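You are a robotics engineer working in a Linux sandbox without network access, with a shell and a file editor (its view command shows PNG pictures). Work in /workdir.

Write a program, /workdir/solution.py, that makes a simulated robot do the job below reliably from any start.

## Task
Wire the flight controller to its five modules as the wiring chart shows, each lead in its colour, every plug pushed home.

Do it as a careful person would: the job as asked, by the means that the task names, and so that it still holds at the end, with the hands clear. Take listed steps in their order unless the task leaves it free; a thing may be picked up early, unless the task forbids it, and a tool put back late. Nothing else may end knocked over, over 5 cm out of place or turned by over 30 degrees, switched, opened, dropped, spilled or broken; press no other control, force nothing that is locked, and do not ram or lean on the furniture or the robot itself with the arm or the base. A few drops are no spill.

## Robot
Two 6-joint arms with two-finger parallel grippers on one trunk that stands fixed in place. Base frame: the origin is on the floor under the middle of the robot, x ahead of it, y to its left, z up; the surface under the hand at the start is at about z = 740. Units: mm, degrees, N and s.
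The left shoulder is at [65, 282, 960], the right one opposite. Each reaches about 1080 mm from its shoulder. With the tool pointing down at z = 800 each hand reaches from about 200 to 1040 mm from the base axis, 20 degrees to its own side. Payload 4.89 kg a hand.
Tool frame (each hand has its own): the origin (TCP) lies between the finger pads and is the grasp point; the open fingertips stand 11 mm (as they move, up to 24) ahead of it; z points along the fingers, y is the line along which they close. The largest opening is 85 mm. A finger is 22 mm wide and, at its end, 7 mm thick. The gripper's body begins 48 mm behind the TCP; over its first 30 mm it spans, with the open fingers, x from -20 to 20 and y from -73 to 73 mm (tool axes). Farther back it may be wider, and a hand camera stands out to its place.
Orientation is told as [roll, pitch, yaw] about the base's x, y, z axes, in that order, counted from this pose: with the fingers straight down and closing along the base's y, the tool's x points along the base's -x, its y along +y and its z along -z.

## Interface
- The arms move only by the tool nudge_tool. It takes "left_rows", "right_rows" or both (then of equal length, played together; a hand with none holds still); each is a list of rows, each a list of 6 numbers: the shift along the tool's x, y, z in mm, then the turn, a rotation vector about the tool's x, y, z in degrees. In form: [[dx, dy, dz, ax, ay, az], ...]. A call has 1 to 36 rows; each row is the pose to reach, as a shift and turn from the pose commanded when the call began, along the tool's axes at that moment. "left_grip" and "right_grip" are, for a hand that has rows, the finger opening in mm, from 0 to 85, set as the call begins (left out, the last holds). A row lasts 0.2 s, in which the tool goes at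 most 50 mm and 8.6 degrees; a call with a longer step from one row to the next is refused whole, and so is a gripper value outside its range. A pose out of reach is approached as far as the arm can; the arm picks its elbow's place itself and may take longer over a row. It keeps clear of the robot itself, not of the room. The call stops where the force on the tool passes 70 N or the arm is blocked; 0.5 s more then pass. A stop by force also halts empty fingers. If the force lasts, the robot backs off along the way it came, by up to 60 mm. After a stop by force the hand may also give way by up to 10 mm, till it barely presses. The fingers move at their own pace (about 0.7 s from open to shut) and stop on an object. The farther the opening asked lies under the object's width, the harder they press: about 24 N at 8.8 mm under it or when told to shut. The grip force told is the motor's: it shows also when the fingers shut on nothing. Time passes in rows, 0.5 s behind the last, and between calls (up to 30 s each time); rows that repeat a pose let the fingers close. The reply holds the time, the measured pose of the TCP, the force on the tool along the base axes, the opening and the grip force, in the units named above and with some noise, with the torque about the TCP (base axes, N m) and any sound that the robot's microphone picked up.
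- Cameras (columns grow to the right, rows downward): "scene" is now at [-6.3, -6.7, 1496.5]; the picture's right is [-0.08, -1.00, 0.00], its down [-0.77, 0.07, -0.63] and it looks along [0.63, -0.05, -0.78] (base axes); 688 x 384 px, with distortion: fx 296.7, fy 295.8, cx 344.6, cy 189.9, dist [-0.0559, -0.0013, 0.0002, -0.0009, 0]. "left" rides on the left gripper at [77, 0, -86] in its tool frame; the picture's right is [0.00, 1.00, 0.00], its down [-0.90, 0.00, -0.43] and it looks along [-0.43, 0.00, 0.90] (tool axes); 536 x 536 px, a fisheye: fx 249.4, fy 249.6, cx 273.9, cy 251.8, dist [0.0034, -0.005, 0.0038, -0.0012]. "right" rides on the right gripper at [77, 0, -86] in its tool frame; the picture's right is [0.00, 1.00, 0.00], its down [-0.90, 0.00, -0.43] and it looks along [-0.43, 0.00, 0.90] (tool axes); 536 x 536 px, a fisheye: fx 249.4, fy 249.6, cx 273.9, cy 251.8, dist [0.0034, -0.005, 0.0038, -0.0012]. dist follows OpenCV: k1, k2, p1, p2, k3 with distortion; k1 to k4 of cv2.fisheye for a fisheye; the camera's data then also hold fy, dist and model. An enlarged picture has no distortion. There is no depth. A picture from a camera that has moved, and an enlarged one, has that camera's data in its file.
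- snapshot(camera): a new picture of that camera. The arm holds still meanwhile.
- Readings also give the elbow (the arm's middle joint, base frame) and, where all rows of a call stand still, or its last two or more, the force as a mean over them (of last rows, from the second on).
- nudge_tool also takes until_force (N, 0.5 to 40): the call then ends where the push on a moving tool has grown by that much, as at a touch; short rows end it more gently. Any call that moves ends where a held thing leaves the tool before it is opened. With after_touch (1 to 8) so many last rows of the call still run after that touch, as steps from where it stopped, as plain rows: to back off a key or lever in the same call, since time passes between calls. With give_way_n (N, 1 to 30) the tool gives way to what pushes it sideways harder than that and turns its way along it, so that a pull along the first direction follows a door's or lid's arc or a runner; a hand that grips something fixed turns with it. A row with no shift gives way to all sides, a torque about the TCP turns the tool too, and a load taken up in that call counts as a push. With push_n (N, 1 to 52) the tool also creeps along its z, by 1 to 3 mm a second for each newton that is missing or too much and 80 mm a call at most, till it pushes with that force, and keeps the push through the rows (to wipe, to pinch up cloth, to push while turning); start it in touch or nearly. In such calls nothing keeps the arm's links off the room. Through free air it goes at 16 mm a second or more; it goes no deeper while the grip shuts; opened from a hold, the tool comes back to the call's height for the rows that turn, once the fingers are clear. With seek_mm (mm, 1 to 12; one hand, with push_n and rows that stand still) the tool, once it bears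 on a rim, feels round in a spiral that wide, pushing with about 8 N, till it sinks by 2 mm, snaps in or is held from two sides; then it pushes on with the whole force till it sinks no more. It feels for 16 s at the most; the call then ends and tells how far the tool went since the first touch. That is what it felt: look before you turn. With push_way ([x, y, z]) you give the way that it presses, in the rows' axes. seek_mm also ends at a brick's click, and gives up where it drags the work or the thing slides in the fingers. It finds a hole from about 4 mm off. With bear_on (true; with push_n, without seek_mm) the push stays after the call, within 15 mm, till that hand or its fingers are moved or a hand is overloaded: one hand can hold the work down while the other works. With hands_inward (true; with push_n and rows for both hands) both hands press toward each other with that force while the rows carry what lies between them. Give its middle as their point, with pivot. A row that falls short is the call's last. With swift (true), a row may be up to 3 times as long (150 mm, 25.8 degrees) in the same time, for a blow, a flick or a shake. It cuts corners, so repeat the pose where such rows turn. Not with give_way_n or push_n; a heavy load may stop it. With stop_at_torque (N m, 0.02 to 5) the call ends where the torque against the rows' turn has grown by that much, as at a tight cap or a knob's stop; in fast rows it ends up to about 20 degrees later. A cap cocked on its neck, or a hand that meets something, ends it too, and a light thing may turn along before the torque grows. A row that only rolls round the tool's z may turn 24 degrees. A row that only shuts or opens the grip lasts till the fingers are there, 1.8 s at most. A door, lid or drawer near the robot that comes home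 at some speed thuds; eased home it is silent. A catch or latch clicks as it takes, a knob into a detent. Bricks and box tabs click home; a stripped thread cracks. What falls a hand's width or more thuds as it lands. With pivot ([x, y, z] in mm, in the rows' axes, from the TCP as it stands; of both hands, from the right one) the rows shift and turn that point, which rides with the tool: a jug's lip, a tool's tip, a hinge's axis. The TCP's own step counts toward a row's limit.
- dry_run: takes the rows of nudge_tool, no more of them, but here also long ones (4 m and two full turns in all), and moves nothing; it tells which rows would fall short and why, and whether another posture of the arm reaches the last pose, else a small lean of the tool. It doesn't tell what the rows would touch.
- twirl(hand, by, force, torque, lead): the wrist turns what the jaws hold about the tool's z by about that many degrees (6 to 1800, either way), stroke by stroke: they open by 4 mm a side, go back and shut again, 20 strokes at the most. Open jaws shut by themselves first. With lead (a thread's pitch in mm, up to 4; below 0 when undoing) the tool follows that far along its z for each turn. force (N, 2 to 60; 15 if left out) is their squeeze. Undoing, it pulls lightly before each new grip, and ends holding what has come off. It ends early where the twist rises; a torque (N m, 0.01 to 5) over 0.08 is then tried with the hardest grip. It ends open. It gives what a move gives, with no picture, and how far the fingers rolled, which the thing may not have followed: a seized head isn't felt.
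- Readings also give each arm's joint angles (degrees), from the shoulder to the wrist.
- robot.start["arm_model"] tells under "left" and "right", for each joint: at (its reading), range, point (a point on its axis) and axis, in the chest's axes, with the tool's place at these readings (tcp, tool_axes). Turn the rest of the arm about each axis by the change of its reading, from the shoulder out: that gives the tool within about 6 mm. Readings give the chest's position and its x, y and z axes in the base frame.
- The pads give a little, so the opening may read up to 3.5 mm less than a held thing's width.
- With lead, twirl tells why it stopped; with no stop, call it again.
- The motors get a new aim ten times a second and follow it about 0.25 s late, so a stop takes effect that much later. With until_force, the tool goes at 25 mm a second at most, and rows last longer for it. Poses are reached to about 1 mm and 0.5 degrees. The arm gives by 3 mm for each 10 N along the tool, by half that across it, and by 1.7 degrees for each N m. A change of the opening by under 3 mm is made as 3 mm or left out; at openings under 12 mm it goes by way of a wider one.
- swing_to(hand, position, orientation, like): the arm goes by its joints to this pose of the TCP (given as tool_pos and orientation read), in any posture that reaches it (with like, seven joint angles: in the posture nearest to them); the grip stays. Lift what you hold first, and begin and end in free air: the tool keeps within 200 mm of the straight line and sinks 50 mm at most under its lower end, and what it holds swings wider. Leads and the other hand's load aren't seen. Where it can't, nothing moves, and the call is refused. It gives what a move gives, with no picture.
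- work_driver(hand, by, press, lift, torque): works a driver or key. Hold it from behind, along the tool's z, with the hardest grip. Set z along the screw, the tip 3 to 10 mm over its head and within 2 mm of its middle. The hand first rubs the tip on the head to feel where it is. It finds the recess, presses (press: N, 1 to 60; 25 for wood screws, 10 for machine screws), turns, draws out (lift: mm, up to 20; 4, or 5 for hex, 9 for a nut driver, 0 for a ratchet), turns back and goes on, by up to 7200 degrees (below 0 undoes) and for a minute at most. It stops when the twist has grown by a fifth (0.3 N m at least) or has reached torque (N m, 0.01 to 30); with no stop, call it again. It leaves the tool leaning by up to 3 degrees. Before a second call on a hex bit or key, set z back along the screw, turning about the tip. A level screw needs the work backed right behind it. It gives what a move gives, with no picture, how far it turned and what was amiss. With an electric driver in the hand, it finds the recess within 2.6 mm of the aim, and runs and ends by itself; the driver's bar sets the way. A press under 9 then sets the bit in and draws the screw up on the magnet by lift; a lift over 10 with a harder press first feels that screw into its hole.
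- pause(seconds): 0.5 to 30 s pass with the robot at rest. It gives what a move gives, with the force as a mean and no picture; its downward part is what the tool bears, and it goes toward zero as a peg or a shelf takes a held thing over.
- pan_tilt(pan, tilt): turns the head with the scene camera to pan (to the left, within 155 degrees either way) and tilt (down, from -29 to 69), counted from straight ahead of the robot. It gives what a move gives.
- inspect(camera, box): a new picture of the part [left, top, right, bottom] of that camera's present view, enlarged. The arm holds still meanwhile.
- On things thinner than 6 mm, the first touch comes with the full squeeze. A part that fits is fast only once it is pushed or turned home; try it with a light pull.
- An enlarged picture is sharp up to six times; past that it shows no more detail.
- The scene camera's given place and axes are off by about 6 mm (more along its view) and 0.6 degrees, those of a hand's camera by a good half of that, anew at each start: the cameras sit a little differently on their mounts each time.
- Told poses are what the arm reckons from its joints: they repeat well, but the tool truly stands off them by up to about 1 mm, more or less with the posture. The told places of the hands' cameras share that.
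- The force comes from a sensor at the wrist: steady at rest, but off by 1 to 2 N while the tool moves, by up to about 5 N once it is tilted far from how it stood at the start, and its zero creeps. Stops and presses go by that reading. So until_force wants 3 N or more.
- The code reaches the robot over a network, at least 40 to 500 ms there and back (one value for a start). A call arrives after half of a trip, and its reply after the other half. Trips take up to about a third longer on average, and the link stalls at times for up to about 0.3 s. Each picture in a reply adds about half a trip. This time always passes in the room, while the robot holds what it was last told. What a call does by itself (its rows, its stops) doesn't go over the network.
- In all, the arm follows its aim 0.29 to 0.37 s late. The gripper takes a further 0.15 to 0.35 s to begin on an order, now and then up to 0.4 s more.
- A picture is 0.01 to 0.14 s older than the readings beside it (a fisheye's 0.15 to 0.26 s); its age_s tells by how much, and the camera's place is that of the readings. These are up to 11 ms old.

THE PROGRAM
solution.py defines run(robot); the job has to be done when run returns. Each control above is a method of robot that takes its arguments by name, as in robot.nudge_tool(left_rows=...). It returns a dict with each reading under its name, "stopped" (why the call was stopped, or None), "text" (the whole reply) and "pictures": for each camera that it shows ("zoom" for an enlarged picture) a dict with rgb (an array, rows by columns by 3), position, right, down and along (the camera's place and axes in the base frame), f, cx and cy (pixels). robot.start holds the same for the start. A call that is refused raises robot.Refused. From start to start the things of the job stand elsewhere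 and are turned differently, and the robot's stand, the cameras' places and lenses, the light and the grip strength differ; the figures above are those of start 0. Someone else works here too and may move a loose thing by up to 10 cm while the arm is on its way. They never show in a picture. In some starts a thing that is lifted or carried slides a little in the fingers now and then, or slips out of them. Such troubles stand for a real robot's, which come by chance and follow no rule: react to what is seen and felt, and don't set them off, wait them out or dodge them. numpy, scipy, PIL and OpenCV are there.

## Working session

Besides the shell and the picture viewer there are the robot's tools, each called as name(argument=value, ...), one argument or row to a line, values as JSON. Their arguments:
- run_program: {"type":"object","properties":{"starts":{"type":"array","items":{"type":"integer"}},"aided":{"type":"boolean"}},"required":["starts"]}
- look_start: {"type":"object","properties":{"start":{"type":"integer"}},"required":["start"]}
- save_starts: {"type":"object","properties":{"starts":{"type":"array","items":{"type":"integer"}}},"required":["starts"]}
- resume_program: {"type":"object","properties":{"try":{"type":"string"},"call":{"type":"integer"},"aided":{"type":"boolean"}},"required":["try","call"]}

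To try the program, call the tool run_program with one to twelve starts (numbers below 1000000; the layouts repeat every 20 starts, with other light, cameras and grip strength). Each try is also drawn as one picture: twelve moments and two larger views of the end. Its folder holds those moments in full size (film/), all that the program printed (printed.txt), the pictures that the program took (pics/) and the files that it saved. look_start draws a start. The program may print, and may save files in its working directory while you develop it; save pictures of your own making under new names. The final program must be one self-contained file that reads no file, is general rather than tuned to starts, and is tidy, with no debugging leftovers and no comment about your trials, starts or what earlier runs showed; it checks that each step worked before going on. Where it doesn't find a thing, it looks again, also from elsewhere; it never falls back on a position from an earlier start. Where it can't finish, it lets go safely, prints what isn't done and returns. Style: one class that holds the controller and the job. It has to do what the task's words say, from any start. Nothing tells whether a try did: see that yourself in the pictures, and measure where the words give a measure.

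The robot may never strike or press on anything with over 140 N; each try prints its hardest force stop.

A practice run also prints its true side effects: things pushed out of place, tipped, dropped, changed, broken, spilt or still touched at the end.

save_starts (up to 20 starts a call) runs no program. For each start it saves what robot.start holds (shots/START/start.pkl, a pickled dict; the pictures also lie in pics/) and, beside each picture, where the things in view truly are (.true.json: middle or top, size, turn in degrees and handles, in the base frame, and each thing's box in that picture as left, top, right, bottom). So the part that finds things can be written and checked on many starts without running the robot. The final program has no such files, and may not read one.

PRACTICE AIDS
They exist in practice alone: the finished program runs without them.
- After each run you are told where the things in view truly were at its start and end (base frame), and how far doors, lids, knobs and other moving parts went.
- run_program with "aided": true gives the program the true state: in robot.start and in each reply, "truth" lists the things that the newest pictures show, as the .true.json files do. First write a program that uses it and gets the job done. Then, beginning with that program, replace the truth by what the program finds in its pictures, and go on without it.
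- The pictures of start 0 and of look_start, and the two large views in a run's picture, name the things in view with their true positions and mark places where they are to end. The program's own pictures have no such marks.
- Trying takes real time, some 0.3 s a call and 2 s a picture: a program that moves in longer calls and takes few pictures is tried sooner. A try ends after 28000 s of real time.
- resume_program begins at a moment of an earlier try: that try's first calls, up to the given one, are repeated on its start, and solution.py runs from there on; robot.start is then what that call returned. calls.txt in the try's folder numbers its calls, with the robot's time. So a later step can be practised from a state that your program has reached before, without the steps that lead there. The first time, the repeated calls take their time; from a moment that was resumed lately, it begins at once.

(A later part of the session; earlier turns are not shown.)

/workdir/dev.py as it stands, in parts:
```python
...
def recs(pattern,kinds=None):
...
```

```bash
cd /workdir && grep -n "FAULT proud2" runs/020_start154/log.txt; awk '/FAULT proud2/{f=1} f' runs/020_start154/log.txt | head -130 | cut -c1-150 | sed -e 's/   */ /g'
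```

```text
319:FAULT proud2
FAULT proud2
 681.2 let_go<plug_in l 2 [678.6 -22.2 805.9] [ 0. -36.1 0.1] F [-0.6 -1.4 5.3] gap 12.7 
 682.3 let_go<plug_in l 2 [678.7 -22.2 805.9] [ 0. -35.9 0. ] F [-0.1 -2.2 1.5] gap 12.7 
 683.4 let_go<plug_in l 2 [678.8 -22.1 806. ] [ 0. -35.7 0. ] F [ 0.7 -2.9 -1.7] gap 12.7 
 684.5 let_go<plug_in l 2 [678.9 -22.1 806.1] [ 0. -35.5 -0.1] F [ 1.1 -3.5 -5.6] gap 12.7 
 685.6 let_go<plug_in l 2 [678.9 -22.1 807.8] [ 0. -35.5 -0.1] F [ 1.2 -3.3 -6.6] gap 12.7 
 686.7 let_go<plug_in l 2 [678.6 -22. 815.4] [ 0. -35.9 0. ] F [-0.1 -2.2 2.1] gap 12.7 ['heard: pop']
 687.8 let_go<plug_in l 2 [678.6 -22. 813.4] [ 0. -36.1 0. ] F [ 0. -1.5 5.9] gap 12.7 
 690.0 let_go<let_go l 3 [678.6 -22. 813.5] [ 0.1 -36.2 0. ] F [-3.2 -2.3 1.5] gap 21.6 
 693.1 let_go<let_go l 12 [648.2 -22. 852. ] [ 0.1 -35.8 0. ] F [-2.4 -1.7 1.3] gap 21.6 
 look seated left white None
 699.5 let_go<let_go l 22 [623.5 -21.2 951.5] [ 0.1 -35.8 0. ] F [-2.7 -1.5 1.6] gap 21.6 
STEP 298 white [] [0, 1, 3, 4, 5, 6, 7, 8]
 704.6 park<step l 22 [ 449.2 449.9 1060.5] [-0.1 -0.2 0. ] F [-0.2 -1. 0.9] gap 21.6 
 look seated scene red ('col 1.00 out 0.23', 'off', array([0.4, 0.3, 0.3]), 'turn 1.0')
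 off_home 0 0.59
STEP 300 white [] [0, 1, 3, 4, 5, 6, 7, 8]
 look seated scene red ('col 1.00 out 0.26', 'off', array([0.6, 0. , 0.5]), 'turn 1.6')
 off_home 7 1.02
STEP 301 white [] [0, 1, 3, 4, 5, 6, 7, 8]
 look seated scene blue ('col 1.00 out 0.25', 'off', array([ 0.1, -0.1, 0.3]), 'turn 0.3')
 off_home 3 0.44
STEP 302 white [] [0, 1, 3, 4, 5, 6, 7, 8]
 look seated scene blue ('col 0.45 out 0.20', 'off', array([0.5, 0.1, 0.2]), 'turn 1.3')
 710.8 show<check_plug l 16 [732.3 122.3 984. ] [ 0.1 -19.8 0.1] F [-1.9 -0.8 1.4] gap 60.8 
 look seated left blue ('col 1.00 out 0.25', 'off', array([-1.1, 0.4, -1.1]), 'turn 2.1')
 off_home 6 -0.4
STEP 305 white [] [0, 1, 3, 4, 5, 6, 7, 8]
 715.9 park<step l 19 [ 449.9 450.2 1059.7] [ 0. -0.3 0.1] F [ 0. -0.4 0.7] gap 60.8 
 look seated scene yellow None
 720.8 show<check_plug l 15 [653.8 85.6 983.7] [ -0.1 -20. 0. ] F [-1.6 -0.7 1.4] gap 60.8 
 look seated left yellow None
 725.5 show<check_plug l 14 [675.1 122.1 983.4] [ 0.2 -19.9 -59.8] F [-0.4 -1.1 1.6] gap 60.8 
 look seated left yellow None
 731.0 park<check_plug l 18 [ 449.5 450.2 1060.4] [ 0. -0.1 0. ] F [-0.1 -0.7 1.1] gap 60.8 
 735.5 reach_for<check_plug l 19 [633.3 75.3 948.6] [ -0.2 -35. 10.1] F [-2.8 -1.9 1.6] gap 21.6 
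 738.5 reach_for<check_plug l 11 [658.2 79.9 848. ] [ -0.2 -35. 10.1] F [-2.5 -1.8 1.3] gap 21.6 
 741.4 take_seated<reach_for l 11 [685.8 84.9 807.7] [ -0.2 -34.9 10.1] F [-2.9 -1.9 1.4] gap 21.6 
 743.1 take_seated<reach_for l 3 [685.8 84.8 807.8] [ -0.2 -34.9 10.1] F [-3.2 -2. 1.5] gap 0.0 
!!! RuntimeError('a plug has left its socket')
STEP 320 yellow [] [0, 3, 4, 5, 6, 7, 8]
 745.0 park<step l 3 [685.8 84.8 807.8] [ -0.2 -35. 10.1] F [-3.1 -2.1 1.3] gap 23.9 
 749.7 park<step l 20 [ 449.5 449.7 1060.2] [-0.2 -0.1 0. ] F [-0.4 -1. 0.7] gap 23.9 
 survey scene (45, 260) []
 survey scene (45, -260) []
 754.1 show<survey l 14 [ 799.9 299.5 1082.7] [ 0. -10. 0.] F [-1.3 -0.5 0.8] gap 60.1 
 758.7 park<survey l 18 [ 449.9 449.1 1060.2] [-0.2 0. -0.2] F [-0.2 -1.1 0.7] gap 60.1 
 survey left (150, 250) []
 761.0 show<survey l 8 [ 529.6 279.7 1082.8] [-0.2 -9.9 0.1] F [-1.1 -0.8 1.3] gap 60.1 
 763.7 park<survey l 9 [ 449.3 450.1 1060. ] [-0.1 -0.3 -0.2] F [-0.4 -0.8 0.8] gap 60.1 
 survey left (-120, 230) [('yellow', array([-77., 89.]), -9, '', 0.46)]
 767.9 show<survey r 15 [ 799.7 -199.8 1082.8] [ 0.2 -9.9 0. ] F [ 0.6 -0.3 1.1] gap 60.8 
 772.8 park<survey r 20 [ 450.3 -449.8 1059.9] [ 0. -0.1 -0.2] F [0.2 0.2 0.5] gap 60.8 
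 survey right (150, -250) []
 775.8 show<survey r 11 [ 530. -179.6 1082.7] [ 0.2 -9.9 -0.3] F [ 0.5 -0.1 1. ] gap 60.8 
 779.3 park<survey r 13 [ 450.4 -449.6 1059.6] [-0.1 0. 0.1] F [0. 0. 0.7] gap 60.8 
 survey right (-120, -230) []
 784.1 reach_for<fetch_lead l 20 [742.2 249.4 948.3] [ -0.1 -35.1 -59.7] F [ 0. -1.6 2. ] gap 22.0 
 787.0 reach_for<fetch_lead l 11 [754.1 227.8 848.2] [ -0.1 -35.1 -59.7] F [-0.4 -1.5 1.7] gap 22.0 
 790.1 take_seated<reach_for l 12 [769.3 202.5 807.3] [ -0.1 -35.1 -59.7] F [-0.5 -1.6 1.8] gap 22.0 
 791.8 take_seated<reach_for l 3 [769.3 202.5 807.4] [ -0.1 -35.1 -59.7] F [-0.3 -1.6 1.9] gap 12.7 
 794.9 pull_out<fetch_lead l 11 [768.8 201.9 837.3] [ -0.1 -35.1 -59.7] F [-0.3 -1.7 1.1] gap 12.7 ['heard: pop']
 look held left yellow ('col 1.00 out 0.27', 'off', array([ 0.1, -0.6, -0.7]), 'turn 0.4')
STEP 342 yellow ['left'] [0, 3, 4, 6, 7, 8]
 801.6 carry_to_front<take_free_end l 27 [753.1 126.5 961.8] [ 0.1 -9.9 -12.3] F [-0.9 -0.7 1. ] gap 12.7 
 807.5 carry_to_front<take_free_end l 26 [ 712.5 -68.8 1100.7] [ -0.2 55. 109.7] F [-0.1 -2.6 1.2] gap 12.7 
 815.4 carry_to_front<take_free_end l 36 [ 713. -69.1 1326. ] [ -0.2 55. 109.7] F [-0.1 -2.6 1. ] gap 12.7 
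 818.3 carry_to_front<take_free_end l 10 [ 552.4 3.7 1326. ] [ -0.2 55. 109.7] F [-0.4 -2.5 1.5] gap 12.7 
 look held left yellow ('col 1.00 out 0.25', 'off', array([-1.2, -1.1, 0.4]), 'turn 0.8')
 822.8 take_free_end<step l 16 [ 552.8 2.8 1165.1] [ -0.2 55. 109.7] F [-0.1 -2.6 1.7] gap 12.7 
 822.8 take_free_end<step r 16 [488.5 -25.7 935.9] [ 0. -34.7 57.7] F [ 0.3 -0.8 1.2] gap 60.8 
 824.3 take_free_end<step r 3 [488.5 -25.9 935.8] [ 0.3 -35.1 57.5] F [ 0.1 -1.3 1.6] gap 70.8 
 look swinging right yellow ('col 1.00 out 0.31', 'off', array([ 12.1, -12.2, -2.9]), 'turn 6.3')
 827.2 still_lead<take_free_end l 8 [ 552.6 2.9 1121.4] [ -0.2 55. 109.7] F [-0.3 -2.4 1.5] gap 12.7 
 831.7 still_lead<take_free_end l 19 [ 552.9 3. 1134.6] [ -0.2 55. 109.7] F [ 0. -2.3 1. ] gap 12.7 
 834.1 still_lead<take_free_end l 8 [ 552.9 3.1 1159.7] [ -0.2 55. 109.7] F [-0.8 -2.4 0.8] gap 12.7 
 look swinging right yellow ('col 1.00 out 0.31', 'off', array([ 13.3, -11. , -1.7]), 'turn 6.6')
 look hanging right yellow ('col 1.00 out 0.25', 'off', array([-1.1, -1.4, 1.1]), 'turn 0.2')
 837.3 take_free_end<step r 7 [534.4 11.5 851.3] [ 0.2 -31.3 57.8] F [ 0.8 -1.1 1.5] gap 49.6 
 look hanging right yellow ('col 1.00 out 0.26', 'off', array([-0.6, -0.8, 1. ]), 'turn 0.5')
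 840.0 take_free_end<step r 6 [546.2 29.5 814. ] [ 0.2 -31.3 57.8] F [ 0.2 -0.7 1.2] gap 49.6 
 841.9 close_on<take_free_end r 3 [546.1 29.8 814.1] [ -0.2 -31.6 58. ] F [ 0.2 -0.7 1.5] gap 12.7 
 look held right yellow ('col 1.00 out 0.25', 'off', array([ 1. , 1.1, -0.9]), 'turn 0.7')
STEP 360 yellow ['left', 'right'] [0, 3, 4, 6, 7, 8]
 846.7 bring<bring l 17 [ 642.1 150.6 1133.8] [ 0. 55. 110.2] F [-0.2 -2.8 1.6] gap 12.7 
 846.7 bring<bring r 17 [646.6 77.8 967.1] [ -0.2 -34.9 10.3] F [0.3 0.4 1.8] gap 13.2 
 849.7 bring<bring l 11 [ 652. 151.8 1062. ] [ 0. 55. 110.2] F [-0.7 -2.5 1.9] gap 12.7 
 849.7 bring<bring r 11 [655.1 79.4 831.5] [ 0.3 -35.4 9.5] F [0.7 0.2 1.3] gap 12.7 
 look held right yellow ('col 1.00 out 0.27', 'off', array([-0. , -0. , -0.3]), 'turn 0.4')
 851.8 come_to<plug_in r 4 [655.2 79.5 820.1] [ 0.3 -35.4 9.5] F [0.7 0.3 1.6] gap 12.7 
 854.8 come_to<plug_in r 11 [691.4 84.9 819.3] [ 0.3 -35.4 9.5] F [0.3 0.6 1.4] gap 12.7 
 look held right yellow ('col 0.99 out 0.23', 'off', array([-0.2, -0. , -0.1]), 'turn 0.5')
 856.9 plug_in<plug_in r 4 [684.8 84.5 821. ] [ 0.3 -35.9 9.6] F [1. 0.3 1.4] gap 12.7 
 858.4 push_home<plug_in r 4 [684.6 84.5 814.6] [ 0.2 -35.9 9.6] F [-2.4 -0.7 7.5] gap 12.7 
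 859.5 push_home<plug_in r 2 [684.2 84.4 813.2] [ 0.2 -36.1 9.5] F [-0.4 -0.7 8.9] gap 12.7 
 860.6 push_home<plug_in r 2 [684.4 84.2 812.1] [ 0.2 -36.1 9.5] F [-3.1 -1.8 14. ] gap 12.7 
 861.7 push_home<plug_in r 2 [684.4 84.4 807.4] [ 0.2 -36. 9.5] F [-2.1 -1. 10. ] gap 12.7 ['heard: snap']
 862.8 push_home<plug_in r 2 [684.3 84.4 807.4] [ 0.3 -36.1 9.5] F [-0.2 -0.4 7.7] gap 12.7 
 864.9 let_go<let_go r 3 [684.4 84.4 807.5] [ 0.2 -35.9 9.6] F [0.4 0.6 1.9] gap 21.6 
 867.8 let_go<let_go r 11 [656. 79.4 845.1] [ 0.2 -35.9 9.6] F [0.9 0.3 1.4] gap 21.6 
 look seated right yellow ('col 1.00 out 0.24', 'off', array([-0.2, 0.3, -0.5]), 'turn 0.2')
 off_home 1 -0.46
 873.6 let_go<let_go r 22 [631.4 75.2 945.5] [ 0.2 -35.9 9.6] F [0.5 0.7 1.5] gap 21.6 
STEP 376 yellow ['left'] [0, 1, 3, 4, 6, 7, 8]
 879.1 park<step r 24 [ 449.2 -449.5 1060. ] [ 0.2 -0.1 0. ] F [-0.3 0.1 1. ] gap 21.6 
 885.2 bring<bring l 27 [ 726.7 217.4 1003.9] [ 0.1 -14.5 -22.4] F [-1.1 -1.2 1.2] gap 12.7 
 891.1 bring<bring l 26 [748. 235.9 968.5] [ -0.3 -34.2 -59.8] F [-0.5 -1.6 2.1] gap 12.7 
 894.6 bring<bring l 14 [768.4 201.2 831.9] [ -0.3 -34.2 -59.8] F [-0.7 -1.8 1.5] gap 12.7 
 look held left yellow ('col 1.00 out 0.25', 'off', array([-1.5, -0.4, 0.9]), 'turn 0.7')
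 896.8 plug_in<plug_in l 4 [769.5 202.9 821.6] [ -0.2 -34.9 -59.9] F [-0.2 -1.9 2. ] gap 12.7 
 898.3 push_home<plug_in l 4 [769.4 202.6 814.5] [ -0.2 -35. -60. ] F [-1.4 -2. 7.4] gap 12.7 
 899.4 push_home<plug_in l 2 [769.5 202.6 813. ] [ -0.2 -35.1 -60. ] F [-1.6 -2.3 9.6] gap 12.7 
 900.5 push_home<plug_in l 2 [769.4 203. 811.7] [ -0.1 -35.3 -60. ] F [-2.8 -2.2 14.9] gap 12.7 
 901.6 push_home<plug_in l 2 [769.4 202.6 807.4] [ -0.1 -35.2 -60. ] F [-1.7 -2.6 10.7] gap 12.7 ['heard: snap']
 902.7 push_home<plug_in l 2 [769.4 202.5 807.4] [ -0.1 -35.1 -60. ] F [-1.5 -2.2 8.7] gap 12.7 
 904.9 let_go<let_go l 3 [769.4 202.6 807.4] [ -0.1 -35.1 -60. ] F [-0.2 -1.5 2. ] gap 21.6 
 907.8 let_go<let_go l 11 [755.1 227.6 845.9] [ 0.2 -34.6 -60.2] F [-0.4 -2.1 1.4] gap 21.6 
 look seated left yellow ('col 0.94 out 0.24', 'off', array([-0.1, 0.1, -0.6]), 'turn 0.4')
 off_home 5 -0.49
 913.5 let_go<let_go l 22 [742.9 249. 945.7] [ 0.2 -34.6 -60.2] F [-0.6 -2.2 1.3] gap 21.6 
STEP 391 yellow [] [0, 1, 3, 4, 5, 6, 7, 8]
 918.2 park<step l 20 [ 449.2 449.7 1059.8] [-0.2 -0.1 0.1] F [-0.2 -1.2 0.9] gap 21.6 
 look seated scene white ('col 0.75 out 0.30', 'off', array([ 0.4, -0.2, -0. ]), 'turn 0.9')
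 off_home 8 0.26
STEP 393 yellow [] [0, 1, 3, 4, 5, 6, 7, 8]
 look seated scene white None
 924.0 show<check_plug r 17 [655.2 -21.6 983.5] [ 0.2 -19.8 -0.2] F [0.5 0.1 1.4] gap 60.8 
 look seated right white None
 928.7 show<check_plug r 14 [674.1 -57.5 983.2] [ -0.2 -20. 59.8] F [-0.3 -0.3 0.9] gap 60.8 
 look seated right white None
```

```bash
cd /workdir && awk '/STEP 393/{f=1} f' runs/020_start154/log.txt | head -30 | cut -c1-150 | sed -e 's/   */ /g'; cat sock.py; cat fits.py
```

```text
STEP 393 yellow [] [0, 1, 3, 4, 5, 6, 7, 8]
 look seated scene white None
 924.0 show<check_plug r 17 [655.2 -21.6 983.5] [ 0.2 -19.8 -0.2] F [0.5 0.1 1.4] gap 60.8 
 look seated right white None
 928.7 show<check_plug r 14 [674.1 -57.5 983.2] [ -0.2 -20. 59.8] F [-0.3 -0.3 0.9] gap 60.8 
 look seated right white None
 934.5 park<check_plug r 20 [ 449.1 -449.6 1060.1] [-0.1 0. 0.1] F [-0.1 0.2 0.8] gap 60.8 
 939.9 reach_for<check_plug l 23 [633.6 -32.8 948.5] [ -0.2 -35. 10. ] F [-3. -2. 1.9] gap 21.6 
 942.8 reach_for<check_plug l 11 [657.6 -28. 848.4] [ -0.2 -35. 10. ] F [-2.9 -2.5 1.8] gap 21.6 
 945.9 take_seated<reach_for l 12 [686.6 -24. 807.5] [ -0.2 -35. 10. ] F [-3.2 -2. 1.5] gap 21.6 
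 947.6 take_seated<reach_for l 3 [686.6 -24. 807.6] [ -0.2 -35. 10. ] F [-3.1 -1.9 1.8] gap 13.6 
 949.1 push_home<check_plug l 4 [688.1 -23.2 803.9] [ -0.4 -35.3 10.2] F [ 0.4 -0.3 11.6] gap 12.7 
 950.2 push_home<check_plug l 2 [688.7 -23.4 801.6] [ -0.3 -35.3 10.1] F [-0.9 1.3 11.7] gap 12.7 
 951.4 push_home<check_plug l 2 [688.4 -23.4 800.3] [ -0.5 -35.5 10.2] F [ 0.2 0.1 15.2] gap 12.7 
 952.5 push_home<check_plug l 2 [688.3 -23.4 800.2] [ -0.4 -35.6 10.2] F [-0.5 0.6 20.8] gap 12.7 
 954.0 push_home<check_plug l 4 [688.3 -23.5 800.2] [ -0.4 -35.5 10.1] F [ 0.9 -1.3 9.8] gap 12.7 
 956.1 let_go<let_go l 3 [688.3 -23.5 800.4] [ -0.4 -35.5 10.1] F [-3.3 -2.1 1.6] gap 21.6 
 959.0 let_go<let_go l 11 [658.4 -28.8 836.4] [ -0.3 -35.1 10.1] F [-2.9 -2.2 1.3] gap 21.6 
 look seated left white None
 965.3 let_go<let_go l 22 [633.9 -32.5 936.5] [ -0.3 -35. 10.1] F [-2.8 -2.1 1. ] gap 21.6 
STEP 416 white [] [0, 1, 3, 4, 5, 6, 7, 8]
 970.6 park<step l 23 [ 449.9 449.5 1060. ] [ 0. -0.2 0.1] F [-0.7 -1.5 1.2] gap 21.6 
 look seated scene yellow ('col 1.00 out 0.27', 'off', array([ 0.4, 0.1, -0.1]), 'turn 1.0')
 off_home 1 0.28
STEP 418 white [] [0, 1, 3, 4, 5, 6, 7, 8]
 look seated scene yellow ('col 1.00 out 0.27', 'off', array([0.4, 0.2, 0.2]), 'turn 1.0')
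 off_home 5 0.55
STEP 419 white [] [0, 1, 3, 4, 5, 6, 7, 8]
 survey scene (45, 260) [('green', array([-64., 246.]), 63, '', 0.0), ('green', array([-23., 228.]), 65, '', 0.0)]
 survey scene (45, -260) []
exec(open('dev.py').read())
# python3 sock.py run:socket,... [scale] -> hover + seated pictures at a socket
ims=[];L=[]
for a in sys.argv[1].split(','):
    d,k=a.split(':')
    for r in recs(d,['held','seated']):
        dist=np.linalg.norm((r['guess'].tip-r['origin']-SOCKETS)[:,:2],axis=1)
        if dist.min()<20 and dist.argmin()==int(k) and r['guess'].tip[2]<820:
            v=V(r); im=v.rgb.copy()
            if r['camera']=='scene':
                c=project(v,r['guess'].tip+[0,0,23]).astype(int); im=im[max(c[1]-70,0):c[1]+70,max(c[0]-70,0):c[0]+70]
            ims.append(cv2.resize(im,(400,400),interpolation=cv2.INTER_AREA)); L.append(r['id']+r['kind'])
sheet(ims,cols=int(sys.argv[3]) if len(sys.argv)>3 else 3,labels=L,scale=float(sys.argv[2]) if len(sys.argv)>2 else 1)
exec(open('dev.py').read())
# python3 fits.py run i,j,k|a:b [size] [cols] -> looks with fit (green) and guess (red)
R=recs(sys.argv[1]); idx=range(*map(int,sys.argv[2].split(':'))) if ':' in sys.argv[2] else map(int,sys.argv[2].split(','))
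size=int(sys.argv[3]) if len(sys.argv)>3 else 300
ims=[];L=[]
for i in idx:
    r=R[i]
    if 'fit' not in r: continue
    v=V(r); im=v.rgb.copy()
    g=project(v,[r['guess'].tip,r['guess'].tip+46*r['guess'].axis]).astype(np.int32); cv2.polylines(im,[g],False,(255,0,0),1)
    if r['fit']:
        for l in plug_pixels(v,r['fit'].tip[None],r['fit'].axis[None],PLUG.lines)[0]: cv2.polylines(im,[(l*16).astype(np.int32)],False,(0,255,0),1,cv2.LINE_AA,4)
    ims.append(cv2.resize(im,(size,size),interpolation=cv2.INTER_AREA)); L.append('%d %s '%(i,r['kind'][:5])+('%.2f %.2f'%(r['fit'].colour,r['fit'].outline) if r['fit'] else 'None'))
sheet(ims,cols=int(sys.argv[4]) if len(sys.argv)>4 else 1500//size,labels=L)
```

```bash
cd /workdir && awk '/FAULT proud2/{f=1} f' runs/020_start150/log.txt | grep -E "STEP|!!!|FAULT|look seated|take_seated|survey |heard|stopped" | head -90 | cut -c1-170 | sed -e 's/   */ /g'
```

```text
FAULT proud2
1362.8 let_go<plug_in l 2 [669.1 153.6 815.3] [ 0.2 -36.2 -59.5] F [ 2.2 -1.2 3.4] gap 13.7 ['heard: pop']
 look seated left yellow None
STEP 528 yellow ['right'] [0, 2, 3, 4, 5, 6, 7, 8, 9]
1405.0 push_home<plug_in r 2 [584.1 36.2 806.6] [ 0. -35.2 -0.1] F [-2. 3.7 6.3] gap 13.7 ['heard: snap']
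 look seated right yellow ('col 1.00 out 0.21', 'off', array([-0.2, -0. , -1.3]), 'turn 0.4')
STEP 543 yellow [] [0, 1, 2, 3, 4, 5, 6, 7, 8, 9]
 look seated scene red ('col 1.00 out 0.28', 'off', array([0.4, 0.3, 0.2]), 'turn 1.4')
STEP 545 yellow [] [0, 1, 2, 3, 4, 5, 6, 7, 8, 9]
 look seated scene red ('col 0.44 out 0.18', 'off', array([ 0.5, 0.2, -0. ]), 'turn 1.3')
 look seated right red None
 look seated right red ('col 0.98 out 0.16', 'off', array([-0.1, -1.1, -1.1]), 'turn 2.6')
STEP 551 yellow [] [0, 1, 2, 3, 4, 5, 6, 7, 8, 9]
 look seated scene blue ('col 1.00 out 0.29', 'off', array([0.5, 0.1, 0.3]), 'turn 1.2')
STEP 553 yellow [] [0, 1, 2, 3, 4, 5, 6, 7, 8, 9]
 look seated scene blue ('col 0.65 out 0.23', 'off', array([ 0. , -0.2, -0. ]), 'turn 0.4')
STEP 554 yellow [] [0, 1, 2, 3, 4, 5, 6, 7, 8, 9]
 look seated scene white ('col 0.80 out 0.38', 'off', array([ 0.5, 0.1, -0.3]), 'turn 1.2')
STEP 555 yellow [] [0, 1, 2, 3, 4, 5, 6, 7, 8, 9]
 look seated scene white ('col 0.68 out 0.28', 'off', array([ 0.2, 0.4, -0.2]), 'turn 0.8')
STEP 556 yellow [] [0, 1, 2, 3, 4, 5, 6, 7, 8, 9]
 look seated scene green None
 look seated right green None
 look seated right green None
1475.0 take_seated<reach_for r 12 [ 669.5 -151.6 806.6] [ 0.1 -34.6 60.1] F [0.4 3.3 0. ] gap 22.0 
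1477.0 take_seated<reach_for r 3 [ 669.6 -151.7 806.7] [ 0.1 -34.6 60.1] F [ 0.5 3.3 -0.4] gap 0.0 
!!! RuntimeError('a plug has left its socket')
STEP 570 green [] [0, 1, 2, 3, 4, 5, 6, 7, 8]
 survey scene (45, 260) []
 survey scene (45, -260) []
1489.6 show<survey l 12 [ 701.2 251.1 1082.6] [-0.1 -9.8 0.5] F [-1.2 0.2 1. ] gap 60.4 
1494.2 park<survey l 15 [ 448.6 448. 1059.2] [-0.2 0. 0.2] F [-1.3 -0.4 -0.1] gap 60.4 
 survey left (150, 250) []
1497.0 show<survey l 9 [ 430.8 230.8 1083.7] [-0.1 -9.9 0.6] F [-1.7 -0.4 0.8] gap 60.4 
1500.9 park<survey l 11 [ 448.7 449.7 1059.5] [-0.1 -0.2 0.2] F [-1.4 -0.9 0.8] gap 60.4 
 survey left (-120, 230) []
1504.3 show<survey r 12 [ 700.3 -249.8 1081. ] [-0.3 -9.6 0.1] F [ 0.2 1. -1.1] gap 60.0 
1509.0 park<survey r 15 [ 449.7 -449.2 1061.8] [-0.3 0. 0. ] F [0.2 0.1 0. ] gap 60.0 
 survey right (150, -250) []
1511.8 show<survey r 9 [ 430.7 -230.2 1081.9] [-0.1 -9.9 -0.2] F [ 0.3 0.8 -0.3] gap 60.0 
1515.6 park<survey r 11 [ 448.6 -450.5 1060.9] [-0.2 0.3 0.1] F [0.2 0.3 0.1] gap 60.0 
 survey right (-120, -230) []
1527.1 take_seated<reach_for l 11 [585.9 -0.1 807.4] [ -0.2 -34.7 0.6] F [-1.6 -0.6 1.7] gap 22.4 
1529.1 take_seated<reach_for l 3 [585.8 -0. 807.5] [ -0.2 -35.3 0.6] F [-0.6 -1.4 1.3] gap 12.7 
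1532.3 pull_out<fetch_lead l 11 [586.2 0.3 837.2] [ -0.2 -35. 0.6] F [-1.1 -0.4 0.3] gap 12.7 ['heard: pop']
STEP 592 green ['left'] [0, 1, 3, 4, 5, 6, 7, 8]
STEP 615 green ['left', 'right'] [0, 1, 3, 4, 5, 6, 7, 8]
1617.4 push_home<plug_in r 2 [ 665.1 -148.5 806.5] [ -0.2 -35.3 30. ] F [-0.5 3.2 8.5] gap 13.1 ['heard: snap']
 look seated right green ('col 1.00 out 0.23', 'off', array([-0. , 0.4, -0.4]), 'turn 0.4')
STEP 631 green ['left'] [0, 1, 3, 4, 5, 6, 7, 8, 9]
1657.0 push_home<plug_in l 2 [586. 0.3 807.6] [ 0.1 -35. -0.3] F [-2.4 1.7 9.7] gap 12.7 ['heard: snap']
 look seated left green ('col 1.00 out 0.23', 'off', array([-0.5, 0.2, -0.4]), 'turn 0.2')
STEP 646 green [] [0, 1, 2, 3, 4, 5, 6, 7, 8, 9]
 look seated scene red ('col 1.00 out 0.29', 'off', array([0.5, 0.4, 0. ]), 'turn 1.4')
STEP 648 green [] [0, 1, 2, 3, 4, 5, 6, 7, 8, 9]
 look seated scene red ('col 0.65 out 0.16', 'off', array([-0.4, -1.3, -0.9]), 'turn 2.4')
STEP 649 green [] [0, 1, 2, 3, 4, 5, 6, 7, 8, 9]
 look seated scene blue ('col 1.00 out 0.29', 'off', array([0.5, 0.1, 0.2]), 'turn 1.2')
STEP 650 green [] [0, 1, 2, 3, 4, 5, 6, 7, 8, 9]
 look seated scene blue ('col 0.66 out 0.24', 'off', array([ 0.2, -0.2, -0.1]), 'turn 0.5')
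STEP 651 green [] [0, 1, 2, 3, 4, 5, 6, 7, 8, 9]
 look seated scene white ('col 0.81 out 0.37', 'off', array([ 0.5, 0.1, -0.2]), 'turn 1.3')
STEP 652 green [] [0, 1, 2, 3, 4, 5, 6, 7, 8, 9]
 look seated scene white ('col 0.81 out 0.32', 'off', array([ 0.2, 0.4, -0.1]), 'turn 0.8')
STEP 653 green [] [0, 1, 2, 3, 4, 5, 6, 7, 8, 9]
 look seated scene yellow None
 look seated left yellow None
 look seated left yellow None
1711.3 take_seated<reach_for l 12 [669. 151.4 806.5] [ 0.2 -35.1 -59.9] F [-1.3 -1.2 3.2] gap 22.0 
1713.5 take_seated<reach_for l 3 [669. 151.5 806.5] [ 0.2 -35.1 -59.9] F [-1.3 -1.1 3.2] gap 0.0 
!!! RuntimeError('a plug has left its socket')
STEP 667 yellow [] [0, 1, 2, 3, 4, 6, 7, 8, 9]
 survey scene (45, 260) []
 survey scene (45, -260) []
1726.0 show<survey l 12 [ 699.6 251.1 1082.4] [-0.2 -9.9 0.3] F [-1.3 -1.3 1. ] gap 60.0 
1730.6 park<survey l 15 [ 448.7 448.9 1059.6] [-0.4 -0.1 0. ] F [-1.2 -1.2 0.8] gap 60.0 
 survey left (150, 250) []
1733.4 show<survey l 9 [ 430.3 230. 1083. ] [ -0.2 -10. 0.3] F [-1. -0.2 0.4] gap 60.0 
1737.2 park<survey l 11 [ 450.3 450.6 1060. ] [-0.2 0. 0. ] F [-1.4 -0.5 0.5] gap 60.0 
 survey left (-120, 230) []
1740.6 show<survey r 12 [ 700.8 -249.7 1082.4] [-0.1 -9.7 -0.2] F [-0.3 1.7 -1. ] gap 60.0 
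1745.2 park<survey r 15 [ 449.5 -449.9 1060.2] [-0.2 0.1 0.1] F [0.5 0.2 0.1] gap 60.0 
 survey right (150, -250) []
1748.0 show<survey r 9 [ 429.5 -229.5 1083. ] [-0.4 -9.7 -0.2] F [ 0.3 1.4 -0.7] gap 60.0 
1751.8 park<survey r 11 [ 449.8 -449.7 1061.1] [0. 0. 0.1] F [0.4 0.4 0. ] gap 60.0 
 survey right (-120, -230) []
1763.2 take_seated<reach_for l 12 [586.2 36.6 806.9] [ -0.2 -35. 0.3] F [-1.7 -1.3 1.4] gap 22.0 
1765.2 take_seated<reach_for l 3 [586.2 36.5 807. ] [ -0.2 -35. 0.3] F [-1.4 -1.4 1.7] gap 13.7 
1768.4 pull_out<fetch_lead l 11 [586.1 36.8 836.7] [ -0.2 -35. 0.3] F [-1.1 -0.4 -0.1] gap 13.7 ['heard: pop']
STEP 689 yellow ['left'] [0, 2, 3, 4, 6, 7, 8, 9]
```

```bash
cd /workdir && cat tr.py; cat sheet.py; python3 - <<'E'
exec(open('dev.py').read())
R=recs('020_start150',['trouble'])
print([(r['id'],r['what'][:30]) for r in R])
E
```

```text
exec(open('dev.py').read())
R=[r for p in sys.argv[1].split(',') for r in recs(p,sys.argv[2].split(','))]
if len(sys.argv)>3: R=eval('R['+sys.argv[3]+']') if ':' in sys.argv[3] else [R[int(i)] for i in sys.argv[3].split(',')]
sheet([V(r).rgb for r in R],cols=2 if R[0]['camera']=='scene' else 3,labels=[r['id']+' t%d '%r['t']+r.get('what',r['kind'])[:40] for r in R],scale=float(sys.argv[4]) if len(sys.argv)>4 else 1)
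import sys,pickle,cv2,numpy as np
def sheet(ims,path='v/a.png',cols=3,scale=1.0,labels=None):
    H=max(i.shape[0] for i in ims);W=max(i.shape[1] for i in ims)
    cols=min(cols,len(ims))
    rows=(len(ims)+cols-1)//cols; S=np.zeros((rows*H,cols*W,3),np.uint8)
    for k,i in enumerate(ims):
        if i.ndim==2: i=np.dstack([i]*3)
        i=np.ascontiguousarray(i).copy()
        if labels: cv2.putText(i,str(labels[k]),(4,16),0,0.55,(255,0,255),1,cv2.LINE_AA)
        S[k//cols*H:k//cols*H+i.shape[0],k%cols*W:k%cols*W+i.shape[1]]=i
    if scale!=1: S=cv2.resize(S,None,fx=scale,fy=scale,interpolation=cv2.INTER_AREA)
    cv2.imwrite(path,S[...,::-1])
if __name__=='__main__':
    o=pickle.load(open(sys.argv[1]+'/out.pkl','rb'))
    ks=sys.argv[4:] or list(o)
    sheet([o[k]['rgb'] for k in ks],cols=int(sys.argv[2]),scale=float(sys.argv[3]),labels=ks)
[('020_150:12', 'injected'), ('020_150:31', 'a plug slipped out of the fing'), ('020_150:65', 'a plug slipped out of the fing'), ('020_150:104', 'something is in the way of the'), ('020_150:108', 'something is in the way of the'), ('020_150:112', 'something is in the way of the'), ('020_150:116', 'something is in the way of the'), ('020_150:133', 'a plug sits too askew in the f'), ('020_150:155', 'a plug has left its socket'), ('020_150:185', 'a plug has left its socket')]
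```

```bash
cd /workdir && grep -n -B8 "in the way of the fingers" runs/020_start150/log.txt | cut -c1-220 | sed -e 's/   */ /g' | head -60; python3 fits.py 020_start150 103,107,111,115,119,120 480 3
```

```text
444-1050.4 park<step l 21 [ 449.8 449.2 1060.6] [-0.2 -0.2 -0.2] F [-0.5 -0.3 1.5] gap 22.0 
445- survey scene (45, 260) [('yellow', array([ 52., 255.]), 8, '', 0.42), ('yellow', array([ 56., 288.]), -24, '', 0.41)]
446- survey scene (45, -260) []
447-1056.7 pick_up<pick_up l 15 [679. 275.3 835.3] [ 0.1 10. -23.7] F [-0.2 0.7 0.4] gap 34.0 
448- look lying left yellow ('col 1.00 out 0.17', 'off', array([-4.2, -4.1, 2.2]), 'turn 9.9')
449-1059.9 descend<pick_up l 6 [635.4 286.4 783.9] [ 0.1 10.1 -15.4] F [-1. 0.1 1.2] gap 19.9 
450-1062.1 descend<pick_up l 6 [636.8 286.5 766.4] [ 0.1 10.1 -15.5] F [-0.5 0.1 2.6] gap 19.9 
451-1063.8 pick_up<pick_up l 12 [644.4 284.7 766.4] [ 0.1 10.1 -15.5] F [0.6 1.1 0.3] gap 19.9 ['stopped in row 4 (left hand): the force on the tool changed ']
452:!!! RuntimeError('something is in the way of the fingers')
--
455-1070.4 park<step l 15 [ 448.7 449.7 1058.7] [-0.4 -0.1 0.1] F [-0.5 0.1 0.5] gap 23.9 
456- survey scene (45, 260) [('yellow', array([ 52., 255.]), 8, '', 0.42), ('yellow', array([ 56., 288.]), -24, '', 0.41)]
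457- survey scene (45, -260) []
458-1076.5 pick_up<pick_up l 15 [679.7 259.7 836.6] [0. 9.9 8.3] F [-0.7 0.1 0.1] gap 34.0 
459- look lying left yellow ('col 1.00 out 0.20', 'off', array([-1.5, -0.5, -0.5]), 'turn 1.7')
460-1079.7 descend<pick_up l 6 [634.8 252.5 783.7] [0. 9.9 9.8] F [-0.3 0.6 0.1] gap 19.9 
461-1081.9 descend<pick_up l 6 [635. 252.6 766.5] [0. 9.9 9.8] F [-0.5 0.6 2.7] gap 19.9 
462-1084.2 pick_up<pick_up l 12 [654.7 255.8 766.5] [ 0. 10. 9.8] F [0.5 0.1 0.8] gap 19.9 ['stopped in row 7 (left hand): the force on the tool changed ']
463:!!! RuntimeError('something is in the way of the fingers')
--
466-1090.6 park<step l 15 [ 448.5 450.3 1058.8] [0. 0. 0.2] F [-0.2 -0.2 0.1] gap 23.9 
467- survey scene (45, 260) [('yellow', array([ 55., 255.]), 6, '', 0.44), ('yellow', array([ 62., 289.]), -27, '', 0.41)]
468- survey scene (45, -260) []
469-1096.7 pick_up<pick_up l 15 [686.3 276.1 837.1] [ -0.3 10. -26.5] F [-0.3 0.3 0.1] gap 33.6 
470- look lying left yellow ('col 1.00 out 0.17', 'off', array([-4.3, -3.3, 2.5]), 'turn 7.5')
471-1100.0 descend<pick_up l 6 [642.3 290.2 783.7] [ -0.2 9.7 -19.3] F [-0.2 0.1 0.5] gap 19.6 
472-1102.2 descend<pick_up l 6 [642.6 290.2 766.3] [ -0.2 9.7 -19.3] F [-0.1 1.1 4. ] gap 19.6 
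473-1104.0 pick_up<pick_up l 12 [653.3 286.6 766.6] [ -0.2 9.7 -19.3] F [-0.3 0.8 0.3] gap 19.6 ['stopped in row 5 (left hand): the force on the tool changed ']
474:!!! RuntimeError('something is in the way of the fingers')
--
477-1110.7 park<step l 15 [ 451.2 450.1 1060.1] [ 0. 0.3 -0.3] F [0.7 0.2 0.2] gap 23.9 
478- survey scene (45, 260) [('yellow', array([ 55., 256.]), 6, '', 0.44), ('yellow', array([ 62., 289.]), -27, '', 0.41)]
479- survey scene (45, -260) []
480-1116.9 pick_up<pick_up l 15 [679.6 257.7 834.6] [ 0.4 10.1 5.6] F [0.2 0.3 0.3] gap 33.6 
481- look lying left yellow ('col 1.00 out 0.19', 'off', array([-1.5, -0.5, -0.8]), 'turn 1.7')
482-1120.1 descend<pick_up l 6 [637.6 253.9 784.2] [ 0.4 10.2 6.6] F [-0.2 0.3 1.5] gap 19.6 
483-1122.2 descend<pick_up l 6 [638.9 254. 766.8] [ 0.4 10.2 6.6] F [-1.5 0. 3.5] gap 19.6 
484-1123.7 pick_up<pick_up l 12 [641.7 254.5 766.6] [ 0.3 10.1 6.5] F [1.3 0.4 2.7] gap 19.9 ['stopped in row 3 (left hand): the force on the tool changed ']
485:!!! RuntimeError('something is in the way of the fingers')
```

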